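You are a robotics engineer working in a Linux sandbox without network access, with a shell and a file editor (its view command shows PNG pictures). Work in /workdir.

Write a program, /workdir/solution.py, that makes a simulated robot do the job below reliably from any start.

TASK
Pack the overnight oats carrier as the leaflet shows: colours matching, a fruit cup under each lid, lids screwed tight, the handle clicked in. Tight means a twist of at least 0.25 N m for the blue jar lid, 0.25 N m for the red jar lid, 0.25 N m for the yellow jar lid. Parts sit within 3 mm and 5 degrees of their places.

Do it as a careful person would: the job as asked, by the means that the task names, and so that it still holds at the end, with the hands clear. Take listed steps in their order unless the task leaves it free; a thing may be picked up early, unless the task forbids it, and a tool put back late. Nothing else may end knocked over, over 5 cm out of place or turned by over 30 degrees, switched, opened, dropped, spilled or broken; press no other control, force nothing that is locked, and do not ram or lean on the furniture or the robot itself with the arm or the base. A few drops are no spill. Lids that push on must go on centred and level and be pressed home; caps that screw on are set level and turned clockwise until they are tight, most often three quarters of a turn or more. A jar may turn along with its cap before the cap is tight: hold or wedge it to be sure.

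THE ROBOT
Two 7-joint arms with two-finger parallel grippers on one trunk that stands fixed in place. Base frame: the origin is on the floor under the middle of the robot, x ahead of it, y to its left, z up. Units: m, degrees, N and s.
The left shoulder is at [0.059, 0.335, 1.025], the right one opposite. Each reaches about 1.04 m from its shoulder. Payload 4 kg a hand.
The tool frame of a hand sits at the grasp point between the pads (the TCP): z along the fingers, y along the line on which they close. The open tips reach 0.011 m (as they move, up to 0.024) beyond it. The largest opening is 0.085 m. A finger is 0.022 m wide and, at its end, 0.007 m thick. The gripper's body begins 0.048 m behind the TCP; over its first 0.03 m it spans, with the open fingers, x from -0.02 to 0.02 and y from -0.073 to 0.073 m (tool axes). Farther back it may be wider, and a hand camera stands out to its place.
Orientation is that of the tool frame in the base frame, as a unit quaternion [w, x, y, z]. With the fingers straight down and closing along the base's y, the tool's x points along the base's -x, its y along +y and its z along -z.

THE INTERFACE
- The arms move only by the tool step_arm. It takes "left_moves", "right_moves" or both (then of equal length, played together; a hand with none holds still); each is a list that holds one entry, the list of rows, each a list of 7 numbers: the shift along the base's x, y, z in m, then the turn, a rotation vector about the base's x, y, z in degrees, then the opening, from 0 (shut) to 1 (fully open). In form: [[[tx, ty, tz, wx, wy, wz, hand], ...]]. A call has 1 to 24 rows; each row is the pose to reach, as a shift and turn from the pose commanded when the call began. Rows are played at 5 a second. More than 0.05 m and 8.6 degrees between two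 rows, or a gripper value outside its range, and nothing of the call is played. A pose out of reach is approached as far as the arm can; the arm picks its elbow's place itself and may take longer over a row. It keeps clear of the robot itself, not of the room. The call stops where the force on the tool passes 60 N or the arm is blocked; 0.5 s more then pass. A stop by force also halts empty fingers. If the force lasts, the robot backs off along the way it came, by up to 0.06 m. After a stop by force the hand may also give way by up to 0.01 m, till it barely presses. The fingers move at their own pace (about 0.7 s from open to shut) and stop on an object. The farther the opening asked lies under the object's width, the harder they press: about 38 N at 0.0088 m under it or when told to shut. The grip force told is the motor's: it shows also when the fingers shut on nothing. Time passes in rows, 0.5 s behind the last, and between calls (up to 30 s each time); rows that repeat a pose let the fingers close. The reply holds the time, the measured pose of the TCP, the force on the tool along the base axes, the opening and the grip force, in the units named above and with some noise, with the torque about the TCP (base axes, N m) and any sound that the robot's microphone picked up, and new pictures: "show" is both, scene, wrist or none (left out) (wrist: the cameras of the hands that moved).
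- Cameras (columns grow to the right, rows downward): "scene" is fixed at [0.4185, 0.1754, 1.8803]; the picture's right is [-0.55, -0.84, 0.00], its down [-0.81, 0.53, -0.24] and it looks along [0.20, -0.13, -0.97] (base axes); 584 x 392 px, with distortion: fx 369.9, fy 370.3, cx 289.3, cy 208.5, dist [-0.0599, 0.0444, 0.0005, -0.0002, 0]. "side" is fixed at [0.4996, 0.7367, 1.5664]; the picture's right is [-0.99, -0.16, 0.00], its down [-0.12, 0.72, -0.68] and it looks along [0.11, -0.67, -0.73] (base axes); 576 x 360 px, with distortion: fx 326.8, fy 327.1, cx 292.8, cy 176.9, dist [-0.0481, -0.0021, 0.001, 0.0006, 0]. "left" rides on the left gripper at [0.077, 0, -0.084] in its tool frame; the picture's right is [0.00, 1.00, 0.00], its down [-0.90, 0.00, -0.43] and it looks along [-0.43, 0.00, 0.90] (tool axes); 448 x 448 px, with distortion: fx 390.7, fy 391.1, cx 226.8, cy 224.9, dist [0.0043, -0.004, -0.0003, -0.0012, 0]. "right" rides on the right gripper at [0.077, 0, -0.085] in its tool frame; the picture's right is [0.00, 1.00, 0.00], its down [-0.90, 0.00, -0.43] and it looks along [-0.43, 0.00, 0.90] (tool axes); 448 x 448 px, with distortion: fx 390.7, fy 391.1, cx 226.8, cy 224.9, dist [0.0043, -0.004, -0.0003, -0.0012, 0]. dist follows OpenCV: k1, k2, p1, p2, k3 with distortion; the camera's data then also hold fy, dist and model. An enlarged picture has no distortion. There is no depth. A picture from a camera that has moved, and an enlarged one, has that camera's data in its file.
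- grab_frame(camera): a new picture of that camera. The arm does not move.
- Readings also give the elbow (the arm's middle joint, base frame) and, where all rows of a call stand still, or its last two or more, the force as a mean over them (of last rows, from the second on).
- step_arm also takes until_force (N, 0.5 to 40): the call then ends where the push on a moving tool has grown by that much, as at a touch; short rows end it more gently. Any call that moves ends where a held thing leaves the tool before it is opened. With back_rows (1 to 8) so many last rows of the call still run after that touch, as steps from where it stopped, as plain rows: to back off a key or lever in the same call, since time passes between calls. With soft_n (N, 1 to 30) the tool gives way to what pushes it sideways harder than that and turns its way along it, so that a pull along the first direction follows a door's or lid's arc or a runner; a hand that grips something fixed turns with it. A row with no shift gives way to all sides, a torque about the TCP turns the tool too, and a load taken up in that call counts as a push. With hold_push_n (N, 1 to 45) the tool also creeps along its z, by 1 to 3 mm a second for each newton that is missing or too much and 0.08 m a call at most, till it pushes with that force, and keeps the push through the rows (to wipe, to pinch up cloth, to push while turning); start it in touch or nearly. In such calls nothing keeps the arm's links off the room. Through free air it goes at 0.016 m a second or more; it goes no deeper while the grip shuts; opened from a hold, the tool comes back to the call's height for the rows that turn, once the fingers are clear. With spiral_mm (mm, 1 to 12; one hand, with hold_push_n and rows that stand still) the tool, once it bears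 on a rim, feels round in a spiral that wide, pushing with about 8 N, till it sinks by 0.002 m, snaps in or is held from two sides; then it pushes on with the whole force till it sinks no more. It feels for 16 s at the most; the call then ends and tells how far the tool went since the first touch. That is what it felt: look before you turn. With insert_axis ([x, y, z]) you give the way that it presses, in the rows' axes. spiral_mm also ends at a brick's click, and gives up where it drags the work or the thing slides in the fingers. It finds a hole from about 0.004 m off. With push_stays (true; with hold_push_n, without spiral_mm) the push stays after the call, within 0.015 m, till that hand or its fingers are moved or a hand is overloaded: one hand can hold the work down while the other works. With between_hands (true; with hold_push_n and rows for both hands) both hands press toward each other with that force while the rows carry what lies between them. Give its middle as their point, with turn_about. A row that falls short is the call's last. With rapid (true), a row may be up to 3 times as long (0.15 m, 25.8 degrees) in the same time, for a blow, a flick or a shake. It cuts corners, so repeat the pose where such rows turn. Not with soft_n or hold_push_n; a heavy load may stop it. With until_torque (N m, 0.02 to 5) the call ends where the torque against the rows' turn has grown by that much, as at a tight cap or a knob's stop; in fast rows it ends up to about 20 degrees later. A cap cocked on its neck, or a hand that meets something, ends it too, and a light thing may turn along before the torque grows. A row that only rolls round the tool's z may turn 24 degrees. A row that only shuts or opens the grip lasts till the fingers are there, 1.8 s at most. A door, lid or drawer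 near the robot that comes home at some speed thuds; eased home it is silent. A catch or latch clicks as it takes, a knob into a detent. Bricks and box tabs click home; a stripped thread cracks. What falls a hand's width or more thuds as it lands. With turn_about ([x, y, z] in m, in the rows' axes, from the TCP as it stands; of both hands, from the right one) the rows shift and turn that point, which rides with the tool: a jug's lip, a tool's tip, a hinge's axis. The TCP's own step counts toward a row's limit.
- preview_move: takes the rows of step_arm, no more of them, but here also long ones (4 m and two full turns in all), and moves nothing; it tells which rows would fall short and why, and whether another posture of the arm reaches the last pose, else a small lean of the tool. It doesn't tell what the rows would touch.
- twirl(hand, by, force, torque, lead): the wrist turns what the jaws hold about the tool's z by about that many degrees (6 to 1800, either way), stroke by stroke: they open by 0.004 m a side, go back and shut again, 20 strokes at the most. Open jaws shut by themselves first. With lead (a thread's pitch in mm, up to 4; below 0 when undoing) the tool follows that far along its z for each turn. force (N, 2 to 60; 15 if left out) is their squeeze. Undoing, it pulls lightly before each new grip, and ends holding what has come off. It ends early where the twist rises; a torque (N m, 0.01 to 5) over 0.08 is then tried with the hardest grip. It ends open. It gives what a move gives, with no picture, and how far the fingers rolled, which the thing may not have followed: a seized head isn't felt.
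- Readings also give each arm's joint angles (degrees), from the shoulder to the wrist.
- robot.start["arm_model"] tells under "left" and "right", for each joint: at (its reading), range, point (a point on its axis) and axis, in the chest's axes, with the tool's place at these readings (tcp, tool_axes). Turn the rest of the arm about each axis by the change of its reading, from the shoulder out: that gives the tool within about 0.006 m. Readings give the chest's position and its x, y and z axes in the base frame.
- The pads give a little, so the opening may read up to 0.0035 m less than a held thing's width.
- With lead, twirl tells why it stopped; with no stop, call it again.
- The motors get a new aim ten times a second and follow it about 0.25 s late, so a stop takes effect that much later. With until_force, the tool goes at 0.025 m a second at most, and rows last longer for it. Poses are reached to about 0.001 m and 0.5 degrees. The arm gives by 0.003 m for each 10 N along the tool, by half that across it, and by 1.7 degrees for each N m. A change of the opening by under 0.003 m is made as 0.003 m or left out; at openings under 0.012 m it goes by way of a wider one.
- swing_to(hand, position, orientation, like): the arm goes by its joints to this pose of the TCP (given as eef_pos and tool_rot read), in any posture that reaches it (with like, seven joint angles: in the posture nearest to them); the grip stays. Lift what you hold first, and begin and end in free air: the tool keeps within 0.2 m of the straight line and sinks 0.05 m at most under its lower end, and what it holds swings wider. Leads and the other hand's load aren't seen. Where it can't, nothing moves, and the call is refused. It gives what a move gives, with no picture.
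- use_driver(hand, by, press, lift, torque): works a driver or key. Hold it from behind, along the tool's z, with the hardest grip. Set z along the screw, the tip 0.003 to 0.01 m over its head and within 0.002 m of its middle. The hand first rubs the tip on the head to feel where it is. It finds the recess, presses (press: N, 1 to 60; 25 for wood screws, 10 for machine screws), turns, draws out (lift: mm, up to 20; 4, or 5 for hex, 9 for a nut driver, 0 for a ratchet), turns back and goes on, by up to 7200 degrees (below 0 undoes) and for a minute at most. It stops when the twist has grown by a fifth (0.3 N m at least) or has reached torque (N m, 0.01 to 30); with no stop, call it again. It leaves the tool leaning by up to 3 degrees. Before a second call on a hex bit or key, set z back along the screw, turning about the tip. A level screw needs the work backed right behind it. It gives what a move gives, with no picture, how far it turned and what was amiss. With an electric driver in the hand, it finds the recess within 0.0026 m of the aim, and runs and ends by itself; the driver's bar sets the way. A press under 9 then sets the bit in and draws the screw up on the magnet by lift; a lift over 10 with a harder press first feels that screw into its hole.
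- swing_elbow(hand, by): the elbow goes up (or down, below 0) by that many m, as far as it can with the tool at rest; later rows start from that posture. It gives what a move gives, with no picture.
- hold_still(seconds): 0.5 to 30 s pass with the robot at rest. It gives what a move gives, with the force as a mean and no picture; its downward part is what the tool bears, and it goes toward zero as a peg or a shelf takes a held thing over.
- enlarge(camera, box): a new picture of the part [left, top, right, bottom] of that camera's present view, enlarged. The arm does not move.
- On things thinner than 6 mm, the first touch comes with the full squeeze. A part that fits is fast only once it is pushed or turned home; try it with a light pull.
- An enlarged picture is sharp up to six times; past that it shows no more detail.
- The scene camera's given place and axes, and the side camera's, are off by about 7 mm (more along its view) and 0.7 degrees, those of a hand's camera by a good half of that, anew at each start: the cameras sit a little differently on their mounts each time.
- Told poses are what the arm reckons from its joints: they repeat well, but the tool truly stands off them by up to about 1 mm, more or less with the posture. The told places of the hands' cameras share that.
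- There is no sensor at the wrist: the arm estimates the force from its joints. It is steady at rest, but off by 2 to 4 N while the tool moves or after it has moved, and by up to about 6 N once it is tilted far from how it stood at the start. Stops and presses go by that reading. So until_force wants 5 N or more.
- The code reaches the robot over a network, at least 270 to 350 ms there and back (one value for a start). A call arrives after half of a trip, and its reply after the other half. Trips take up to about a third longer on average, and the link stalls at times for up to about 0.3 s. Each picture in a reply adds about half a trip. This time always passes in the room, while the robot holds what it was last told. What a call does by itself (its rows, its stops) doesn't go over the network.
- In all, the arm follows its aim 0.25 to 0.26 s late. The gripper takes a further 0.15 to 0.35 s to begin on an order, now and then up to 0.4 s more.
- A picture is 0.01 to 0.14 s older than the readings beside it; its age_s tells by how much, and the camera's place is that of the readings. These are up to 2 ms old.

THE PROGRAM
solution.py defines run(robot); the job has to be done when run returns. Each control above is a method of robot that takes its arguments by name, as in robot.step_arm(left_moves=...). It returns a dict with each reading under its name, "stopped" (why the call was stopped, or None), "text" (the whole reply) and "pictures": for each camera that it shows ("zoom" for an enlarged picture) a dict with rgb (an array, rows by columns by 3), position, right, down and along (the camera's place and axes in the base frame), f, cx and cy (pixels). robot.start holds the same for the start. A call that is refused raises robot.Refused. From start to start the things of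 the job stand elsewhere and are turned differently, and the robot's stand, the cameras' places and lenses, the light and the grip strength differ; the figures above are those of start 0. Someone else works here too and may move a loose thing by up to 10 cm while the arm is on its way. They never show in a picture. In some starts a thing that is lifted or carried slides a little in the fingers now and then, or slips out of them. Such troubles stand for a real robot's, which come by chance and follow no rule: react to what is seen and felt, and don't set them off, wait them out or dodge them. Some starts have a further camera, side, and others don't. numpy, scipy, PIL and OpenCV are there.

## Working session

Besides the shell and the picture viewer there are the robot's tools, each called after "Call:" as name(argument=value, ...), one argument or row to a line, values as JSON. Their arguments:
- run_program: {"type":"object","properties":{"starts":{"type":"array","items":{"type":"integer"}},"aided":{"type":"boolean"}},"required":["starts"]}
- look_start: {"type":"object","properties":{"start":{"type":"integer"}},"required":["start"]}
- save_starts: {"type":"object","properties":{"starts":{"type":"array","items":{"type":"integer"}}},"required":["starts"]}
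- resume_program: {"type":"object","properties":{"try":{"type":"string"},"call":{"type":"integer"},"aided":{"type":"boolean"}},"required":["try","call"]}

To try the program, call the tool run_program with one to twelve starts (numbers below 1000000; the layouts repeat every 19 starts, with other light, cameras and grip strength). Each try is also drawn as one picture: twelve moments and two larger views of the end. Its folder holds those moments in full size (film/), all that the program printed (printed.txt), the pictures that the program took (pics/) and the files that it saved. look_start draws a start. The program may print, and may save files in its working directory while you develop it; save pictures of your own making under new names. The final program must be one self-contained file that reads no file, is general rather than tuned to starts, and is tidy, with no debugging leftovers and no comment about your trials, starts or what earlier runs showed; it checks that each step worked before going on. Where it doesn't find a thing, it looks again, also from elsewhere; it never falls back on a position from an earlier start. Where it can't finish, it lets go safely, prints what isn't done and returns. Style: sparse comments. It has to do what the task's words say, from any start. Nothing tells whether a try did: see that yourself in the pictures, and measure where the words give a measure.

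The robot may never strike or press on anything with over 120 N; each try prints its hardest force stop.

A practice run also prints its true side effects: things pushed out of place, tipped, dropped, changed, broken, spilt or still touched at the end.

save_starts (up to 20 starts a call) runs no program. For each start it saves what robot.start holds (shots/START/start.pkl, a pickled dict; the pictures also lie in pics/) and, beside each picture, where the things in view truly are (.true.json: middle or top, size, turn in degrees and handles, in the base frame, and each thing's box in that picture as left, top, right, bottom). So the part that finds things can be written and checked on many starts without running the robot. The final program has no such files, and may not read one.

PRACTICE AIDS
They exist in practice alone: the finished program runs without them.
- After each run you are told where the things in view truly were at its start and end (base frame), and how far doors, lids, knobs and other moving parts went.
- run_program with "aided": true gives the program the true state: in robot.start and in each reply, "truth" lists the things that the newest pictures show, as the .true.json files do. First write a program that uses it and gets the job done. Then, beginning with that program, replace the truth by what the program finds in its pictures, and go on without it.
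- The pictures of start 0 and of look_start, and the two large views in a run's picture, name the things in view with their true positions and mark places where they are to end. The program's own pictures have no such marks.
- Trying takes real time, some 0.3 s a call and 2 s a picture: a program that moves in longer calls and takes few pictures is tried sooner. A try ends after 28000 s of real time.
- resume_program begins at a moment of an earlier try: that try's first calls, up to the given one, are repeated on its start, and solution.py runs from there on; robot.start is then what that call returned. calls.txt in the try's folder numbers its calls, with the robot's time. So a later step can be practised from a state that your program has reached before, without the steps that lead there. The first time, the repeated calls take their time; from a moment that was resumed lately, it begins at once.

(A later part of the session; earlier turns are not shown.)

```bash
cd /workdir && cat src/b_vision.py src/e_find.py
```

```text
# ---------------------------------------------------------------- outlines and their fit to pictures

PLAIN, RED, BLUE, YELLOW, CYAN, GREY, SLATE, LIGHT, DARK, OWN = range(10)
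# Columns of an edge table: point, tangent, normals of both faces, outward direction, tint, crease flag.
POINT, TANGENT, FACE_A, FACE_B, OUT = (slice(i, i + 3) for i in range(0, 15, 3))
TINT, CREASE = 15, 16
COARSE, NEAR, FINE = (np.array(reaches) * MM for reaches in ((12, 8, 5, 3, 1.5), (6, 3, 1.5), (3, 1.5, 1)))


def rounded(hx, hy, r, n=5):
    """Corners of a rounded rectangle, anticlockwise."""
    corners = []
    for k, (sx, sy) in enumerate(((1, 1), (-1, 1), (-1, -1), (1, -1))):
        a = np.radians(90 * k + np.linspace(0, 90, n + 1))
        corners += list(np.c_[sx * (hx - r) + r * np.cos(a), sy * (hy - r) + r * np.sin(a)])
    return np.array(corners)


def box(hx, hy, x=0.0, y=0.0):
    return np.array([(x + hx, y + hy), (x - hx, y + hy), (x - hx, y - hy), (x + hx, y - hy)])


def oval(rx, ry=None, x=0.0, y=0.0, n=40):
    a = np.linspace(0, 2 * np.pi, n, endpoint=False)
    return np.c_[x + rx * np.cos(a), y + (ry or rx) * np.sin(a)]


def edge_rows(*columns):
    n = len(columns[0])
    return np.hstack([np.broadcast_to(c, (n, 3 if i < 5 else 1)) for i, c in enumerate(columns)])


def wall_normals(shape):
    sides = np.c_[np.roll(shape, -1, 0) - shape, np.zeros(len(shape))]
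    return sides, unit(np.cross(sides, Z))


def rim(shape, z, up, tint, crease=False, hollow=False, painted=False, step=3.0):
    """The edge where a prism's wall meets its top (up 1) or bottom (up -1)."""
    sides, normals = wall_normals(shape)
    counts = np.maximum(1, np.round(norm(sides) / step)).astype(int)
    i = np.repeat(np.arange(len(shape)), counts)
    t = np.concatenate([(np.arange(c) + 0.5) / c for c in counts])[:, None]
    wall = normals[i] * (-1 if hollow else 1)
    points = np.c_[shape, np.full(len(shape), z)][i] + sides[i] * t
    if painted:
        return edge_rows(points, unit(sides[i]), wall, 0 * Z, up * Z, tint, 0)
    return edge_rows(points, unit(sides[i]), wall, up * Z, wall + up * Z, tint, crease)


def flanks(shape, z0, z1, tint, step=3.0):
    """The upright edges of a prism."""
    after = wall_normals(shape)[1]
    before = np.roll(after, 1, 0)
    n = max(2, round((z1 - z0) / step))
    return np.vstack([edge_rows(np.c_[shape, np.full(len(shape), z)], Z, before, after, before + after, tint, 0)
                      for z in z0 + (z1 - z0) * (np.arange(n) + 0.5) / n])


def prism(shape, z0, z1, tint, crease=False):
    return np.vstack([rim(shape, z0, -1, tint), rim(shape, z1, 1, tint, crease), flanks(shape, z0, z1, tint)])


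def moved_edges(T, edges):
    out = edges.copy()
    out[:, :15] = (edges[:, :15].reshape(-1, 5, 3) @ T[:3, :3].T).reshape(-1, 15)
    out[:, POINT] += T[:3, 3]
    return out


def is_tinted(edges):
    return (edges[:, TINT] > PLAIN) & (edges[:, TINT] < LIGHT)


def ramp(value, low, high):
    return np.clip((value - low) / (high - low), 0, 1)


def camera_pose(picture):
    return pose(np.column_stack([picture[k] for k in ('right', 'down', 'along')]), picture['position'])


class Outline:
    """The edges of a thing, and the solids with which it blocks the sight."""

    def __init__(self, edges, opaque, on_hand=False):
        self.edges, self.opaque, self.on_hand = edges, opaque, on_hand


class View:
    """An enlarged picture from a hand camera, with how much each pixel looks like each tint."""

    def __init__(self, picture, arm):
        self.arm, self.gap, self.told = arm, arm.gap, camera_pose(picture)
        self.tool = self.told @ inv(CAMERA)
        self.f, self.centre = picture['f'], np.array([picture['cx'], picture['cy']])
        self.rgb = cv2.GaussianBlur(picture['rgb'].astype(np.float32), (0, 0), 0.7)
        self.size = np.array(self.rgb.shape[1::-1])
        self.recalibrate()
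        red, green, blue = np.moveaxis(np.log(cv2.GaussianBlur(self.rgb, (0, 0), 0.6) + 15), -1, 0)
        metal = (cv2.dilate(self.clear, np.ones((21, 21))) == 0) & (self.rgb[..., 1] > 90)
        if metal.sum() > 100:
            arm.cast = np.clip([np.median((channel - green)[metal]) for channel in (red, blue)], -0.08, 0.08)
        u, v = red - green - arm.cast[0], blue - green - arm.cast[1]
        grey, shade = ramp(v - u, -0.24, -0.12), ramp(self.rgb[..., 1], 180, 90)
        self.tints = np.array([0 * u, ramp(u + 0.3 * np.minimum(v, 0), 0.25, 0.55),
                               ramp(v - np.maximum(u, 0) - 0.06 * shade, 0.04, 0.28),
                               ramp(-v - np.maximum(1.7 * u, 0.22) - 0.25 * shade, 0.06, 0.22),
                               ramp(-u - 2 * np.maximum(v, 0) - 0.15 * shade, 0.08, 0.22),
                               grey, grey * ramp(np.percentile(red, 75) - red, 0.2, 0.4)])

    def move_to(self, T):
        self.pose, self.eye = T, T[:3, 3]

    def recalibrate(self):
        self.move_to(self.told @ self.arm.mount)
        self.clear = np.ones(self.size[::-1], np.uint8)
        balls = moved_balls(self.tool, gripper_balls(self.gap))
        for centre, depth, radius in zip(*self.project(balls[:, :3]), balls[:, 3]):
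            if depth > 0.045:
                cv2.circle(self.clear, tuple(centre.astype(int)), int(self.f * (radius * 1.1 + MM) / depth), 0, -1)

    def project(self, points):
        c = (points - self.eye) @ self.pose[:3, :3]
        return c[..., :2] / np.maximum(c[..., 2:], 1e-3) * self.f + self.centre, c[..., 2]

    def on_level(self, pixel, z):
        ray = self.pose[:3, :3] @ np.r_[(pixel - self.centre) / self.f, 1]
        return self.eye + ray * (z - self.eye[2]) / min(ray[2], -1e-3)

    def shows(self, points, on_hand=False):
        pixels, depth = self.project(points)
        inside = np.all((pixels > 4) & (pixels < self.size - 5), axis=-1) & (depth > 0.03)
        column, row = np.clip(pixels, 0, self.size - 1).astype(int).T
        return inside & ((self.clear[row, column] > 0) | on_hand)

    def visible(self, outline, T, others):
        """The edges that this view should show of an outline at pose T."""
        sight = unit(place(inv(T), self.eye[None]) - outline.edges[:, POINT])
        a, b = dot(sight, outline.edges[:, FACE_A]), dot(sight, outline.edges[:, FACE_B])
        crease = (a > 0.1) & (b > 0.1) & (outline.edges[:, CREASE] > 0)
        keep = np.where(outline.edges[:, FACE_B].any(axis=1), (a > 0) != (b > 0), a > 0.27) | crease
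        edges = moved_edges(T, outline.edges[keep])
        edges[crease[keep] & is_tinted(edges), TINT] = PLAIN
        edges[crease[keep], OUT] = edges[crease[keep], FACE_A]
        edges = edges[self.shows(edges[:, POINT], outline.on_hand)]
        edges = edges[~outline.opaque.hide(place(inv(T), self.eye[None])[0], place(inv(T), edges[:, POINT]))]
        return edges[~others.hide(self.eye, edges[:, POINT])]

    def stain(self, tint, explained, faint):
        """The pixels that have a tint and lie outside the explained solids."""
        mask = (self.tints[tint] > faint).astype(np.uint8) & self.clear
        for corners in explained.corners(2 * MM):
            pixels, depth = self.project(corners)
            if depth.min() > 0.02:
                cv2.fillConvexPoly(mask, cv2.convexHull(pixels.astype(np.int32)), 0)
        return cv2.morphologyEx(mask, cv2.MORPH_OPEN, np.ones((2, 2), np.uint8))

    def patches(self, tint, explained, faint=0.5):
        contours = cv2.findContours(self.stain(tint, explained, faint), cv2.RETR_EXTERNAL, cv2.CHAIN_APPROX_SIMPLE)[0]
        return [contour[:, 0] - 0.5 for contour in contours if cv2.contourArea(contour) > 160 * faint]

    def match(self, edges, reach, on_hand=False):
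        """Search across each edge; gives normals, found pixels, weights and m per pixel."""
        pixels, depth = self.project(edges[:, POINT])
        tangent = unit(self.project(edges[:, POINT] + MM * edges[:, TANGENT])[0] - pixels)
        normal = tangent[:, ::-1] * [1, -1]
        normal[dot(self.project(edges[:, POINT] + MM * edges[:, OUT])[0] - pixels, normal) < 0] *= -1
        scale = np.median(depth) / self.f
        span = int(np.clip(reach / scale, 3, 70))
        steps = np.arange(-span - 3, span + 4)
        grid = (pixels[:, None] + normal[:, None] * steps[:, None]).astype(np.float32)

        def sample(image):
            return sum(cv2.remap(image, (grid + k * tangent[:, None]).astype(np.float32), None, cv2.INTER_LINEAR,
                                 borderMode=cv2.BORDER_REPLICATE) for k in (-1.5, 0, 1.5)) / 3
        profile = sample(self.rgb)
        change = (profile[:, 4:-2] - profile[:, 2:-4]) / 2
        slope = norm(change)
        tint = edges[:, TINT].astype(int)
        fall = np.ones_like(slope)
        for t in np.unique(tint):
            if t in (LIGHT, DARK):
                fall[tint == t] = change[tint == t].sum(-1) * (1 if t == DARK else -1) > 0
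            elif t != PLAIN:
                p = sample(self.tints[t])[tint == t]
                fall[tint == t] = (p[:, :-6] + p[:, 1:-5] - p[:, 5:-1] - p[:, 6:]) / 2
        peak = np.zeros_like(slope, bool)
        peak[:, 1:-1] = (slope[:, 1:-1] >= slope[:, :-2]) & (slope[:, 1:-1] > slope[:, 2:])
        free = (cv2.remap(self.clear, grid[:, 3:-3], None, cv2.INTER_NEAREST) > 0) | on_hand
        score = (peak & free & (fall > 0.3) & (slope > 3.5)) * np.minimum(fall, 0.7) * np.sqrt(slope)
        score = score * np.exp(-0.7 * (steps[3:-3] / span) ** 2)
        best, row = np.clip(score.argmax(1), 1, 2 * span - 1), np.arange(len(edges))
        a, b, c = slope[row, best - 1], slope[row, best], slope[row, best + 1]
        offset = best - span + np.clip(0.5 * (a - c) / np.minimum(a - 2 * b + c, -1e-6), -1, 1)
        weight = (score[row, best] > 0) * np.where(is_tinted(edges), 1, np.minimum(b / 20, 0.6))
        return normal, pixels + normal * offset[:, None], weight, scale


class Fit:
    """A fitted pose, its information matrix, and how many of the edges due were found."""

    def __init__(self, T, information, counts):
        self.pose, self.information = T, information
        counts = np.array(counts, float).reshape(-1, 4)
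        self.due, self.found = counts[:, :2].sum(0) + counts[:, 2:].sum(0) / 2
        self.share = self.found / (self.due + 4)
        self.merit = self.share * self.found ** 0.2
        self.witnesses = int(np.sum((counts[:, 1] >= 8) & (counts[:, 1] > 0.4 * counts[:, 0])))


def fit_outline(outline, T, views, others, reaches, spread=(30, 30, 30, 30, 30, 30), frame=None):
    """Move T till the edges lie on the pictures'; spread (mm and degrees, in frame) holds it near T."""
    start, lever = T, np.eye(6)
    if frame is not None:
        lever[:3, 3:] = np.cross(np.eye(3), (frame - T)[:3, 3]).T
        lever = np.kron(np.eye(2), frame[:3, :3].T) @ lever
    stiffness = lever.T @ np.diag(np.r_[np.multiply(spread[:3], MM), np.radians(spread[3:])] ** -2.0) @ lever
    for reach in reaches:
        seen = []
        for view in views:
            edges = view.visible(outline, T, others)
            if reach > 3.5 * MM and is_tinted(edges).any():
                edges = edges[is_tinted(edges)]
            if len(edges):
                seen.append((view, place(inv(T), edges[:, POINT]), is_tinted(edges),
                             *view.match(edges, reach, outline.on_hand)))
        for _ in range(3):
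            H, g, counts = stiffness.copy(), stiffness @ twist_to(T, start), []
            for view, local, tinted, normal, found, weight, scale in seen:
                points = place(T, local)
                pixels, depth = view.project(points)
                error = dot(found - pixels, normal) * scale
                along = np.c_[normal, -dot(normal, pixels - view.centre) / view.f] @ view.pose[:3, :3].T
                along *= (view.f * scale / np.maximum(depth, 0.02))[:, None]
                J = np.c_[along, np.cross(points - T[:3, 3], along)]
                w = weight / (1 + (error / max(reach / 2.5, 0.8 * scale)) ** 2) ** 2
                w *= 20 / max(len(w), 60) / (0.1 * MM + 0.3 * scale) ** 2
                H += J.T @ (J * w[:, None])
                g += J.T @ (w * error)
                hit = (weight > 0) & (np.abs(error) < 0.6 * MM + 0.9 * scale)
                counts.append((tinted.sum(), hit[tinted].sum(), (~tinted).sum(), hit[~tinted].sum()))
            T = nudged(T, np.linalg.solve(H, g))
    return Fit(T, H, counts)


# ---------------------------------------------------------------- calibration and search

SURE = 0.72
LEVEL = (30, 30, 30, 0.3, 0.3, 30)
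COMPASS = (rot(Z, np.arange(0, 360, 30)) @ X)[:, :2]


def spot_carrier(carrier, view, parts=()):
    """The best fit of the carrier to three patches in a row: blue, red and yellow."""
    centres = [[patch.mean(0) for patch in view.patches(tint, Solids([]))] for tint in COLOURS.values()]
    fits = []
    for trio in itertools.product(*centres):
        blue, red, yellow = (view.on_level(pixel, view.eye[2] - 1) - view.eye for pixel in trio)
        drop = 2 * PITCH * MM / norm(blue - yellow)
        if norm((blue + yellow) / 2 - red) < 0.12 * norm(blue - yellow) and 0.15 < drop < 0.7:
            R = rot(Z, heading(blue - yellow) - 90)
            guess = pose(R, view.eye + drop * (blue + yellow) / 2 - R @ np.multiply((POCKET_X, 0, 20), MM))
            packed = sum((part.opaque.at(guess @ part.seat) for part in parts if part.packed), Solids([]))
            fits.append(fit_outline(carrier, guess, [view], packed, np.r_[0.02, COARSE], LEVEL))
    return max((fit for fit in fits if fit.share > 0.5), key=lambda fit: fit.merit, default=None)


def calibrate(arm, carrier, views):
    """Correct the camera's mount so that views of the carrier and of the finger pads agree."""
    for reaches in (np.r_[0.016, COARSE], NEAR, FINE):
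        sightings = []
        for view in views:
            pads = fit_outline(pad_outline(view.gap), view.tool, [view], Solids([]), reaches, (8, 8, 8, 0.5, 0.5, 0.5))
            seen = fit_outline(carrier, carrier.pose, [view], Solids([]), reaches, (20, 20, 20, 1, 1, 2))
            for fit, fixed, play in ((pads, view.tool, 0.25), (seen, None, 0.4)):
                if fit.share > 0.5:
                    noise = inv(fit.information) + np.diag(np.r_[[play * MM] * 3, np.radians([0.06] * 3)] ** 2)
                    sightings.append((view, fit.pose, fixed, np.linalg.cholesky(inv(noise)).T))

        def unpack(x):
            return arm.mount @ nudged(np.eye(4), x[:6] * MM), nudged(carrier.pose, np.r_[x[6:9], 0, 0, x[9]] * MM)

        def residuals(x):
            mount, T = unpack(x)
            return np.concatenate([x / 30] + [
                weight @ twist_to(seen, view.pose @ inv(view.told @ mount) @ (T if fixed is None else fixed))
                for view, seen, fixed, weight in sightings])
        arm.mount, carrier.pose = unpack(least_squares(residuals, np.zeros(10), loss='soft_l1').x)
        for view in views:
            view.recalibrate()
    return sum(fixed is None for _, _, fixed, _ in sightings) >= 3


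def alike(part, known):
    return sum((thing.solids for thing in known if part.tint in thing.edges[:, TINT]), Solids([]))


def sight_screens(things):
    return sum((thing.opaque.at(thing.pose) for thing in things), Solids([]))


def guesses(part, view, known, bench):
    """Resting poses of the part that would explain a patch, each with how far its outline is off."""
    stances = [(rarity, pose(rot(Z, yaw)) @ rest) for rarity, (rest, period) in enumerate(part.kind.rests)
               for yaw in range(0, period, 15)]
    tinted = Outline(part.standing.edges[part.standing.edges[:, TINT] == part.tint], part.opaque)
    for patch in view.patches(part.tint, alike(part, known), part.kind.faint):
        middle = (patch.min(0) + patch.max(0)) / 2
        extents = ((patch - middle) @ COMPASS.T).max(0)
        for rarity, stance in stances:
            centre = stance[:3, :3] @ part.kind.centre
            height = centre[2] - place(stance, part.kind.hull)[:, 2].min()
            spot = view.on_level(middle, bench.top + height)
            if not bench.holds(spot):
                continue
            T = shifted(stance, view.on_level(middle, bench.level(spot) + height) - centre)
            pixels, depth = view.project(view.visible(tinted, T, Solids([]))[:, POINT])
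            if len(pixels) > 8:
                drawn = (pixels.min(0) + pixels.max(0)) / 2
                misfit = np.abs(((pixels - drawn) @ COMPASS.T).max(0) - extents).mean() * depth.mean() / view.f
                level = place(T, part.kind.centre[None])[0, 2]
                yield misfit + rarity * MM, shifted(T, view.on_level(middle, level) - view.on_level(drawn, level))


def ranked_guesses(part, views, known, bench):
    found = [guess for view in views for guess in guesses(part, view, known, bench)]
    if part.tint == SLATE:
        # The dark sleeve merges with the leaflet's print, so the strip behind the carrier is tried too.
        found += [(0, bench.pose @ pose(p=x * MM * X)) for x in (110, 90, 70, 50)]
    return sorted(found, key=lambda guess: guess[0])


def tumbled_guesses(part, views, known, bench):
    """Poses at any tilt and height, bred from random ones so that the part covers its tint in all views."""
    rng, faint = np.random.default_rng(0), part.kind.faint
    explained = alike(part, known) + bench.leaflet
    maps = [view.stain(part.tint, explained, faint) - 1.0 * (view.tints[part.tint] < faint) for view in views]

    def votes(points, normals, screens):
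        for view, values in zip(views, maps):
            seen = np.flatnonzero(view.shows(points) & (dot(normals, view.eye - points) > 0))
            seen = seen[~screens.hide(view.eye, points[seen])]
            column, row = view.project(points[seen])[0].round().astype(int).T
            yield np.bincount(seen, values[row, column], len(points))
    cloud = place(bench.pose, rng.uniform((-200, -560, -15), (180, 560, 130), (500000, 3)) * MM)
    cloud = cloud[sum(vote > 0 for vote in votes(cloud, Z, Solids([]))) > 1]
    screens, taken = sight_screens(known), sum((thing.solids for thing in known), bench.furniture)
    if len(cloud):
        cloud = cloud[sum(votes(cloud, Z, screens)) > 1]
    if not len(cloud):
        return []
    marks = rng.permutation(part.edges[part.edges[:, TINT] == part.tint])[:40]
    normals, marks = marks[:, FACE_A], marks[:, POINT] - 1.5 * MM * unit(marks[:, OUT]) - part.kind.centre

    def score(poses):
        points = place(poses, marks)
        cover = sum(votes(points.reshape(-1, 3), (normals @ poses[:, :3, :3].swapaxes(1, 2)).reshape(-1, 3), screens))
        return cover.reshape(len(poses), -1).sum(1) + taken.clearance(np.pad(points, ((0, 0), (0, 0), (0, 1))), 0) / MM
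    R = random_turns(rng, 1500)
    poses = pose(R, rng.choice(cloud, len(R)) - (R @ rng.choice(marks, len(R))[..., None])[..., 0])
    for count, shift in ((120, 6), (80, 5), (50, 4), (40, 3), (30, 2), (30, 1.5), (30, 1)):
        poses = poses[np.argsort(-score(poses))[:count]]
        twists = rng.normal(size=(count, 12, 6)) * np.repeat((shift * MM, shift / 20), 3) * (np.arange(12) > 0)[:, None]
        brood = nudged(np.repeat(poses, 12, axis=0), twists.reshape(-1, 6))
        poses = brood[12 * np.arange(count) + score(brood).reshape(count, 12).argmax(1)]
    return [(0, T @ pose(p=-part.kind.centre)) for T in poses[np.argsort(-score(poses))]]


def polish(part, fit, views, others):
    """Try neighbouring stances of a fit, and prefer a level one where it does nearly as well."""
    def refit(T, reaches=NEAR, *spread):
        return fit_outline(part.standing, T, views, others, reaches, *spread)
    centre = pose(p=part.kind.centre)
    if part.kind.twin is not None:
        # A spoon looks much the same from both sides: in doubt it faces as before, or as in the leaflet.
        facing = 0.1 * part.kind.slender * (X if part.pose is None else part.pose[:3, 0])
        fit = max(fit, refit(fit.pose @ part.kind.twin), key=lambda f: f.merit * (1 + f.pose[:3, 0] @ facing))
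    for axis in (X, Y, -X, -Y):
        if fit.share < 0.7:
            tipped = nudged(fit.pose @ centre, np.r_[0, 0, 0, 0.4 * axis]) @ inv(centre)
            fit = max(fit, refit(tipped), key=lambda f: f.merit)
    axes = np.vstack([fit.pose[:3, :3].T, -fit.pose[:3, :3].T])
    up = axes[axes[:, 2].argmax()]
    if angle(up, Z) < 15:
        level = refit(turned_onto(fit.pose @ centre, up, Z) @ inv(centre), FINE, (30, 30, 30, 0.02, 0.02, 30))
        if level.share > fit.share - 0.06:
            return level
    return fit


def search(part, views, known, bench):
    """The best fit of a part to the views, or None."""
    others, taken = sight_screens(known), sum((thing.solids for thing in known), Solids([]))

    def plausible(fit):
        lowest = place(fit.pose, part.kind.hull)[:, 2].min()
        free = taken.clearance(moved_balls(fit.pose, np.r_[part.kind.centre, 0][None])) > 0
        return fit.share > 0.5 and fit.witnesses >= 2 and free and -0.008 < lowest - bench.table < 0.13
    found = []
    for guesser, crowd in ((ranked_guesses, 5), (tumbled_guesses, 14)):
        fits, tried = [], []
        for misfit, T in guesser(part, views, known, bench):
            if len(tried) == 14 or misfit > 10 * MM or (len(tried) > crowd / 2 and any(fit.share > SURE for fit in fits)):
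                break
            shift, turn = np.array([apart(T, U) for U in tried]).reshape(-1, 2).T
            if np.any((shift < 0.008) & (turn < 20)) or np.sum(shift < 0.04) > crowd:
                continue
            tried.append(T)
            T = fit_outline(part.standing, T, views, others, COARSE[:3], (15, 15, 8, 12, 12, 15)).pose
            fits.append(fit_outline(part.standing, T, views, others, NEAR))
        fits = sorted((fit for fit in fits if fit.share > 0.3), key=lambda fit: -fit.merit)
        found += filter(plausible, (polish(part, fit, views, others) for fit in fits[:1 if fits and fits[0].share > SURE else 3]))
        if len(views) > 4 or any(fit.share > SURE for fit in found):
            break
    return max(found, key=lambda fit: fit.merit, default=None)


class Bench:
    """The board under the carrier, the table, the leaflet behind and the counter beside."""

    def __init__(self, carrier_pose):
        self.pose = carrier_pose @ pose(p=39 * MM * X)
        self.top, self.table = self.pose[2, 3], self.pose[2, 3] - 15 * MM
        self.furniture = Solids([block((120, 430, 20), (0, 0, -20)), block((500, 800, 20), (200, 0, -35)),
                                 block((60, 300, 200), (285, 0, 150), R=rot(Y, 20)),
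                                 block((500, 300, 200), (-460, 890, -20))]).scaled(MM).at(self.pose)
        self.leaflet = Solids([block((1, 260, 75), (187, 0, 55), R=rot(Y, 20))]).scaled(MM).at(self.pose)
        self.unseen = Solids([block((200, 560, 35), (-10, 0, 35)), block((20, 140, 75), (100, 0, 75)),
                              block((20, 90, 55), (15, -250, 55))]).scaled(MM).at(self.pose)

    @property
    def solids(self):
        return self.furniture + self.unseen

    def local(self, point):
        return place(inv(self.pose), point[None])[0] / MM

    def spot(self, x, y, z=0.0):
        return place(self.pose, np.multiply([(x, y, z)], MM))[0]

    def holds(self, point):
        x, y, _ = self.local(point)
        return -240 < x < (160 if abs(y) < 280 else 230) and abs(y) < 600

    def bears(self, points):
        """Whether the points all lie over the board, or all over the table in front of it."""
        x, y, _ = place(inv(self.pose), points).T / MM
        return np.abs(y).max() < 420 and (np.abs(x).max() < 115 or -196 < x.min() < x.max() < -123)

    def level(self, point):
        x, y, _ = self.local(point)
        return self.top if abs(x) < 120 and abs(y) < 430 else self.table
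```

```bash
cd /workdir && cat sim0.py t21.py t23.py slips.py lg.sh; ls runs | tail -30; nproc; free -g
```

```text
"offline kinematic mock: no pictures"
import pickle,sys
exec(open('solution.py').read().replace("open('out.txt', 'w', buffering=1)","sys.stdout"))
class R: start=pickle.load(open('shots/0/start.pkl','rb'))
def mock(run,key=None):
    global RESUME
    D=pickle.load(open(f'runs/{run}/log.pkl','rb')); ks=sorted(D['snaps']); RESUME=D['snaps'][ks[0] if key is None else key]
    Arm.aim=np.eye(4); c=Packer(R); resumed(c)
    for a in c.arms:
        a.aim=a.rest
    Arm.pose=property(lambda s:s.aim); Arm.gap=property(lambda s:s.opening*MAX_GAP)
    def follow(s,path,*a,**k): s.aim=path[-1]
    Arm.follow=follow
    class V:
        def __init__(s,a): s.tool=a.aim; s.eye=(a.aim@CAMERA)[:3,3]
    Arm.snap=lambda s:V(s); Arm.swing_home=lambda s:None
    return c
"route check for all picks & puts, from run snapshots"
exec(open('sim0.py').read())
import time
log=lambda *a:None
for run in sys.argv[1:]:
    c=mock(run); out=[]; t=time.time()
    for p in c.parts:
        try:
            for k in range(4):
                arm,G,wd,st=Planner(c,p,0).first_leg()
                arm.width=wd; c.park(c.other(arm)); arm.set_gap(arm.width+2*FINGER_ROOM)
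                w=c.way(arm,backed(p.pose@G,STAND_OFF))
                if not w or w[1]<.01: out.append((p.name,'pick',w and w[1]))
                arm.load,arm.hold=p,inv(G); arm.set_gap(arm.width)
                arm.aim=shifted(p.pose@G,Z*(p.kind.depth+HOVER+max(c.bench.top-place(p.pose,p.kind.hull)[:,2].min(),0)))
                tools=(c.seat(p) if st is None else st)@p.kind.turns@inv(arm.hold)
                costs=effort(arm,tools,arm.width,c.obstacles(p),0); h=HOVER+(p.kind.depth+p.kind.sag)*c.is_socket(p,st)
                shift,turn=np.array([apart(shifted(tool,h*Z),arm.aim) for tool in tools]).T
                tool=tools[np.argmin(costs+np.minimum(turn/4+shift*100,3))]
                w=c.way(arm,shifted(tool,(h+.012)*Z))
                L=w and norm(np.diff(w[0][:,:3,3],axis=0)).sum()/norm((tool-arm.aim)[:3,3])
                if not w or w[1]<.01 or L>2: out.append((p.name,'put',w and w[1],L and round(L,1)))
                p.pose=tool@arm.hold; arm.load=None; arm.aim=backed(tool,STAND_OFF)
                if st is None: break
                out.append((p.name,'stage'))
        except Trouble as e: out.append((p.name,str(e)))
        p.pose=c.seat(p); p.packed=True
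    print(run,round(time.time()-t),out)
exec(open('sim0.py').read())
import off,time
c=mock('018_start45',388); part=[p for p in c.parts if p.name=='red spoon'][0]
V=[v for v in off.views_of('018_start45',[126,127,128,132,133,134])[0] if v]
for t in V[-1].log['truth'] or []: DBG['truth'][t['name']]=t
part.pose=None; good=search(part,V[3:],c.known(),c.bench)
f=fit_outline(part.standing,good.pose,V[:3],c.screens(),NEAR); report('true',part,f)
for _,T in tumbled_guesses(part,V[:3],c.known(),c.bench)[:8]:
    T = fit_outline(part.standing, T, V[:3], c.screens(), COARSE[:3], (15, 15, 8, 12, 12, 15)).pose
    report('g',part,fit_outline(part.standing,T,V[:3],c.screens(),NEAR))
part.pose=good.pose
for p in c.parts[:-3]: p.packed=True
t=time.time(); arm,G,w,st=Planner(c,part,1).first_leg(); print(st,time.time()-t, (part.pose@G)[:3,2])
arm.aim=part.pose@G; arm.width=w; arm.set_gap(w); arm.load,arm.hold=part,inv(G); c.lift(arm,part); part.pose=arm.aim@arm.hold
t=time.time(); T=Planner(c,part,1).resting_place(arm); print(time.time()-t)
# pack of start 55
c=mock('018_start55',357); part=[p for p in c.parts if p.name=='left ice pack'][0]
D=pickle.load(open('runs/018_start55/log.pkl','rb')); part.pose=[f[2] for f in D['log'][109]['fits'] if f[0]=='inspect'][0]
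t=time.time(); arm,G,w,st=Planner(c,part,1).first_leg(); print(st,time.time()-t, (part.pose@G)[:3,2])
arm.aim=part.pose@G; arm.width=w; arm.set_gap(w); arm.load,arm.hold=part,inv(G); c.lift(arm,part); part.pose=arm.aim@arm.hold
t=time.time(); T=Planner(c,part,1).resting_place(arm); print(time.time()-t)
import glob,re,sys
for f in sorted(glob.glob('runs/0[1-9][0-9]_start*/out.txt')):
    if int(f[5:8])<int(sys.argv[1]): continue
    L=[l for l in open(f) if '  aim ' not in l]
    for i,l in enumerate(L):
        if 'TROUBLE' in l and re.search('left the tool|not be lifted|not in the hand',l):
            name=' '.join(l.split('TROUBLE')[1].split()[:2])
            n=name if 'handle' not in name else 'handle'
            before=[x for x in L[:i] if re.search(f'(hold|pick) {n}.* share',x)][-1]
            after=[x for x in L[i:] if re.search(f'(inspect|locate) {n}.* share',x)][:1]
            row=re.findall(r'row (\d+)',L[i-1]+l)[:1]
            g=lambda x:re.search(r'w \d+ (\[.*?\]) tilt ([\d.]+)',x).groups()
            print(f[5:-8],name,before.split('] ')[1].split()[0],'row',row,g(before),'->',after and g(after[0]), 'calls',after and int(after[0].split()[0][1:])-int(l.split()[0][1:]))
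grep -v "  aim " runs/$1/out.txt | sed -n "/$2/,\$p" | grep -v -E "${4:-register}" | awk '!(/ hold .* v[0-9]+ share/ && prev~/ hold .* v[0-9]+ share/){print} {prev=$0}' | sed 's/stopped in row/row/; s/(right hand)//; s/(left hand)//; s/^\[\([0-9]*\) [0-9]*s [0-9]*\] */\1 /; s/  */ /g; s/step_arm //' | cut -c1-150 | head -${3:-50}
016_start12
016_start13
016_start3
016_start9
017_start0
017_start13
017_start23
017_start26
017_start28
017_start29
017_start3
017_start33
017_start35
017_start6
018_start39
018_start40
018_start41
018_start43
018_start45
018_start46
018_start47
018_start49
018_start50
018_start53
018_start55
018_start56
019_start57
019_start60
019_start63
019_start68
2
               total        used        free      shared  buff/cache   available
Mem:               3           0           3           0           0           3
Swap:              0           0           0
```

View /workdir/start0/pics/000_scene.png

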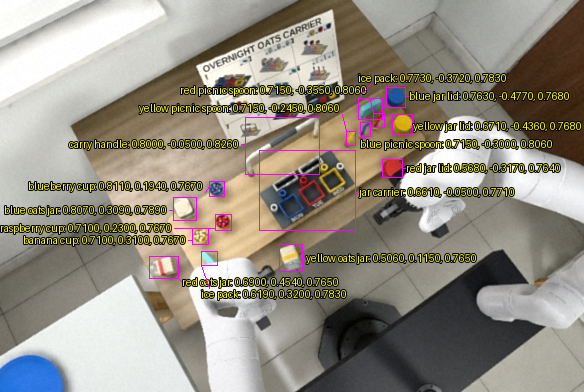

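```bash
cd /workdir && python3 slips.py 10 2>&1 | cut -c1-200; for r in 57 60 63 68; do echo == $r; grep -E "INDUCED|OUTCOME" runs/019_start$r/out.txt | sed 's/^\[\([0-9]*\) [0-9]*s [0-9]*\] */\1 /' | paste - - | cut -c1-170; done
```

```text
013_start6 yellow cup pick row [] ('[709.  388.2 767.4]', '0.3') -> ('[618.  358.  767.5]', '0.0') calls 8
014_start3 red lid hold row ['6'] ('[ 635.9 -142.2  806.5]', '0.2') -> ('[ 634.2 -127.9  768.7]', '0.0') calls 8
017_start0 yellow cup pick row ['4'] ('[710.3 310.7 767.2]', '0.0') -> ('[709.4 310.2 766.6]', '0.0') calls 8
017_start23 blue cup hold row ['5'] ('[740.5 254.5 791.5]', '0.5') -> ('[738.5 240.2 767.2]', '4.1') calls 8
017_start23 red cup hold row ['4'] ('[710.5 330.6 790.8]', '0.4') -> ('[621.  195.9 771.8]', '14.5') calls 8
017_start23 red spoon pick row [] ('[ 714.8 -254.2  805.8]', '0.3') -> ('[ 715.2 -254.8  801.7]', '2.8') calls 8
017_start26 yellow jar hold row ['4'] ('[631.  293.3 790.1]', '0.5') -> ('[627.6 283.3 789.7]', '0.0') calls 8
017_start28 yellow cup hold row ['8'] ('[710.8 310.1 791.6]', '0.6') -> ('[693.4 288.4 768. ]', '0.0') calls 8
017_start6 left ice hold row ['5'] ('[599.7 285.4 813. ]', '0.1') -> ('[637.8 318.7 763.7]', '90.0') calls 8
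018_start41 right ice pick row ['5'] ('[ 758.4 -380.4  749.1]', '89.8') -> ('[ 753.3 -374.3  749.3]', '90.0') calls 8
018_start45 yellow jar hold row ['7'] ('[631.8 293.8 820. ]', '0.2') -> ('[648.9 256.3 794.5]', '47.9') calls 8
018_start45 red spoon hold row ['13'] ('[ 715.2 -204.4  843.8]', '0.2') -> ('[687.9  -5.1 784.4]', '114.9') calls 192
018_start47 red jar pick row ['6'] ('[517.8 287.  765.3]', '89.3') -> [] calls []
018_start55 left ice hold row ['12'] ('[809.4 317.2 813.8]', '0.2') -> ('[764.7 112.8 772.8]', '66.5') calls 8
019_start57 blue jar hold row [] ('[807.2 309.5 820.7]', '0.5') -> ('[686.4 168.8 779.8]', '90.0') calls 8
019_start57 red jar hold row [] ('[628.8 431.9 809.8]', '89.3') -> [] calls []
019_start57 yellow jar hold row [] ('[550.  114.7 809. ]', '89.8') -> ('[551.1  92.8 771.5]', '79.2') calls 9
019_start57 blue cup hold row [] ('[810.7 193.8 791.7]', '0.3') -> ('[861.4 144.2 752.5]', '180.0') calls 8
019_start57 yellow cup hold row [] ('[709.2 310.2 790.9]', '0.5') -> [] calls []
019_start57 blue lid hold row [] ('[ 763.4 -476.7  806.2]', '0.7') -> ('[ 693.6 -210.9  772.5]', '5.9') calls 8
019_start57 yellow lid hold row [] ('[ 671.3 -436.3  807. ]', '0.7') -> ('[ 652.6 -297.5  769.1]', '0.0') calls 8
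019_start57 left ice hold row [] ('[618.6 320.7 813.6]', '0.5') -> ('[758.6  39.3 766.1]', '90.0') calls 8
019_start57 right ice hold row [] ('[ 772.6 -371.5  812.3]', '0.2') -> ('[ 783.9 -276.7  762.7]', '90.0') calls 8
019_start57 blue spoon hold row [] ('[ 715.6 -299.   843.8]', '0.4') -> ('[631.6 -58.5 793.3]', '92.2') calls 8
019_start57 red spoon hold row [] ('[ 715.3 -354.5  844.1]', '0.2') -> [] calls []
019_start57 yellow spoon hold row [] ('[ 715.2 -245.2  843.7]', '0.3') -> ('[ 688.4 -148.8  810.7]', '0.0') calls 8
019_start57 handle induced: hold row [] ('[800.3 -49.5 859.6]', '0.6') -> ('[820.4 -20.1 760.1]', '98.8') calls 32
019_start60 blue jar hold row [] ('[625.5 390.1 820.2]', '0.3') -> [] calls []
019_start60 red jar hold row [] ('[586.5 504.9 819.2]', '0.1') -> ('[549.2 251.2 771.5]', '105.7') calls 8
019_start60 yellow jar hold row [] ('[644.4 321.4 819.5]', '179.2') -> [] calls []
019_start60 right ice hold row [] ('[ 759.3 -379.   791.8]', '89.7') -> ('[ 765.6 -288.7  763. ]', '90.0') calls 8
019_start60 blue spoon hold row [] ('[ 715.6 -148.9  843.7]', '0.1') -> ('[627.6 -64.1 758.3]', '95.2') calls 179
019_start60 red spoon hold row [] ('[ 715.4 -204.7  843.9]', '0.2') -> ('[ 772.2 -101.2  759. ]', '94.9') calls 8
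019_start60 yellow spoon pick row ['4'] ('[715.7 -94.2 805.6]', '0.1') -> ('[715.8 -93.6 811.2]', '0.0') calls 5
019_start60 yellow spoon pick row ['5'] ('[715.4 -94.2 805.5]', '0.1') -> ('[716.2 -94.  805.8]', '0.0') calls 5
019_start60 yellow spoon hold row [] ('[715.6 -93.3 843.7]', '0.2') -> ('[717.5 -24.  806.8]', '0.0') calls 8
019_start63 blue jar hold row [] ('[778.8 200.4 819.7]', '0.1') -> ('[766.  188.1 789.5]', '0.0') calls 8
019_start63 red jar hold row [] ('[612.9 400.2 819.7]', '0.1') -> ('[587.3 203.9 779.8]', '90.0') calls 8
019_start63 yellow jar hold row [] ('[675.7 208.4 819.9]', '0.3') -> ('[667.8 170.9 790.2]', '0.0') calls 8
019_start63 blue cup hold row [] ('[818.4 292.5 790.8]', '0.5') -> ('[859.7 160.  753.5]', '180.0') calls 8
019_start63 red cup pick row [] ('[720.8 290.7 768.1]', '0.3') -> ('[659.5 315.4 768. ]', '0.0') calls 8
019_start63 red cup hold row [] ('[659.6 315.4 791.9]', '0.5') -> ('[677.  355.2 767. ]', '2.4') calls 8
019_start63 yellow cup hold row [] ('[710.4 387.8 791.7]', '0.4') -> [] calls []
019_start63 blue lid hold row [] ('[ 583.  -284.2  807. ]', '0.6') -> [] calls []
019_start63 red lid hold row [] ('[ 625.9 -198.9  807.1]', '0.5') -> [] calls []
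019_start63 yellow lid hold row [] ('[ 810.8 -198.6  805.6]', '0.4') -> ('[ 736.7 -117.   774. ]', '167.3') calls 8
019_start63 left ice hold row [] ('[600.3 285.1 813.2]', '0.3') -> ('[715.9  47.1 790.1]', '0.0') calls 8
019_start63 right ice hold row [] ('[ 684.2 -422.2  812.4]', '0.3') -> ('[ 741.  -222.4  783.6]', '0.0') calls 8
019_start63 blue spoon hold row [] ('[ 715.6 -249.9  843.8]', '0.2') -> ('[695.6 -17.8 811.3]', '0.0') calls 8
019_start63 red spoon hold row [] ('[ 716.7 -305.   844.9]', '0.7') -> ('[ 685.9 -175.4  761.2]', '91.4') calls 8
019_start63 red spoon pick row [] ('[636.  203.9 760.2]', '90.0') -> ('[640.4 200.7 758. ]', '92.5') calls 8
019_start63 yellow spoon hold row [] ('[ 716.2 -195.3  844.3]', '0.3') -> ('[ 699.8 -127.9  813.3]', '0.0') calls 8
019_start63 handle induced: hold row [] ('[801.7  -0.5 859.1]', '0.5') -> ('[756.6  20.1 783.6]', '104.9') calls 8
019_start68 blue jar hold row [] ('[623.2 381.6 820.3]', '0.1') -> ('[625.1 342.8 789.3]', '0.0') calls 8
019_start68 red jar hold row [] ('[626.1 470.6 820.1]', '0.2') -> [] calls []
019_start68 blue cup hold row [] ('[701.5 470.3 790.9]', '0.3') -> ('[685.2 379.2 767.9]', '0.0') calls 8
019_start68 blue lid hold row [] ('[ 644.9 -350.   807.1]', '0.7') -> [] calls []
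019_start68 left ice hold row [] ('[815.4 439.1 813.2]', '0.4') -> ('[763.5 196.5 783.4]', '0.0') calls 8
019_start68 red spoon hold row [] ('[ 716.1 -253.8  844.1]', '0.9') -> [] calls []
019_start68 handle induced: hold row [] ('[799.7  50.  859.7]', '0.2') -> [] calls []
== 57
58 INDUCED blue jar 0.71 [686.81 111.   849.1 ]	85 OUTCOME blue jar ok 40
107 INDUCED red jar 0.27 [628.39 412.62 901.69]	428 OUTCOME red jar FAILED 343
443 INDUCED yellow jar 0.31 [559.99  85.87 907.35]	472 OUTCOME yellow jar ok 43
486 INDUCED blue cup 0.89 [664.7   53.41 878.22]	770 OUTCOME blue cup FAILED 298
785 INDUCED yellow cup 0.72 [659.4    5.36 892.88]	1192 OUTCOME yellow cup FAILED 421
1206 INDUCED blue lid 0.6 [ 695.99 -204.51  905.51]	1263 OUTCOME blue lid ok 70
1277 INDUCED yellow lid 0.56 [ 655.69 -301.49  906.69]	1333 OUTCOME yellow lid ok 70
1347 INDUCED left ice pack 0.77 [704.19  33.84 913.97]	1410 OUTCOME left ice pack ok 77
1422 INDUCED right ice pack 0.45 [ 752.23 -274.87  912.11]	1485 OUTCOME right ice pack ok 75
1497 INDUCED blue spoon 0.74 [693.11 -50.44 946.76]	1587 OUTCOME blue spoon ok 102
1599 INDUCED red spoon 0.81 [688.93 -89.89 946.7 ]	1991 OUTCOME red spoon FAILED 404
2004 INDUCED yellow spoon 0.77 [ 688.27 -149.7   946.98]	2183 OUTCOME yellow spoon ok 191
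2195 INDUCED handle 0.35 [ 799.76  -50.97 1022.2 ]	2236 OUTCOME handle FAILED 53
== 60
59 INDUCED blue jar 0.62 [632.93 257.94 919.05]	443 OUTCOME blue jar FAILED 398
457 INDUCED red jar 0.54 [613.43 293.66 918.32]	602 OUTCOME red jar FAILED 158
619 INDUCED yellow jar 0.85 [630.49 401.05 823.09]	632 OUTCOME yellow jar FAILED 27
678 OUTCOME left ice pack FAILED 43	694 INDUCED right ice pack 0.62 [ 755.28 -311.7   819.29]
779 OUTCOME right ice pack FAILED 98	863 INDUCED blue spoon 0.79 [717.76 124.5  946.79]
863 OUTCOME blue spoon FAILED 83	881 INDUCED red spoon 0.46 [716.67 -88.77 946.21]
989 OUTCOME red spoon FAILED 120	1030 INDUCED yellow spoon 0.66 [716.98 -24.6  884.65]
1092 OUTCOME yellow spoon FAILED 100	1143 OUTCOME handle FAILED 43
== 63
58 INDUCED blue jar 0.32 [764.56 188.09 878.75]	83 OUTCOME blue jar ok 38
96 INDUCED red jar 0.61 [628.04 151.87 918.6 ]	142 OUTCOME red jar ok 59
155 INDUCED yellow jar 0.29 [667.79 170.88 918.86]	181 OUTCOME yellow jar ok 39
193 INDUCED blue cup 0.86 [663.76 108.35 878.05]	234 OUTCOME blue cup FAILED 53
261 INDUCED red cup 0.31 [619.16 262.6  858.69]	287 OUTCOME red cup ok 52
301 INDUCED yellow cup 0.78 [656.2   38.61 893.52]	618 OUTCOME yellow cup FAILED 331
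633 INDUCED blue lid 0.91 [633.77  48.35 893.59]	1017 OUTCOME blue lid FAILED 398
1031 INDUCED red lid 0.71 [632.68 -72.14 885.73]	1325 OUTCOME red lid FAILED 307
1338 INDUCED yellow lid 0.5 [ 716.34 -173.1   906.07]	1414 OUTCOME yellow lid ok 88
1429 INDUCED left ice pack 0.84 [715.78  48.85 904.34]	1441 OUTCOME left ice pack ok 27
1455 INDUCED right ice pack 0.54 [ 700.65 -225.24  962.29]	1498 OUTCOME right ice pack ok 57
1510 INDUCED blue spoon 0.69 [694.9  -18.32 947.07]	1537 OUTCOME blue spoon ok 39
1550 INDUCED red spoon 0.43 [ 706.49 -209.82  948.03]	1820 OUTCOME red spoon FAILED 283
1833 INDUCED yellow spoon 0.65 [ 698.11 -128.82  947.22]	1859 OUTCOME yellow spoon ok 38
1871 INDUCED handle 0.63 [ 722.02   -0.41 1021.29]	1891 OUTCOME handle FAILED 32
== 68
59 INDUCED blue jar 0.32 [624.65 342.47 879.27]	85 OUTCOME blue jar ok 40
98 INDUCED red jar 0.96 [637.73  50.01 864.02]	206 OUTCOME red jar FAILED 121
296 OUTCOME yellow jar FAILED 87	312 INDUCED blue cup 0.4 [683.45 374.16 861.63]
337 OUTCOME blue cup ok 38	351 INDUCED blue lid 0.66 [640.49 -50.77 884.73]
388 OUTCOME blue lid FAILED 51	403 INDUCED left ice pack 0.63 [749.   211.04 913.41]
428 OUTCOME left ice pack ok 37	454 OUTCOME right ice pack FAILED 26
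482 OUTCOME blue spoon FAILED 25	497 INDUCED red spoon 0.73 [696.85 -71.47 946.85]
534 OUTCOME red spoon FAILED 49	562 OUTCOME yellow spoon FAILED 25
577 INDUCED handle 0.42 [ 780.16   49.65 1022.04]	705 OUTCOME handle FAILED 140
```

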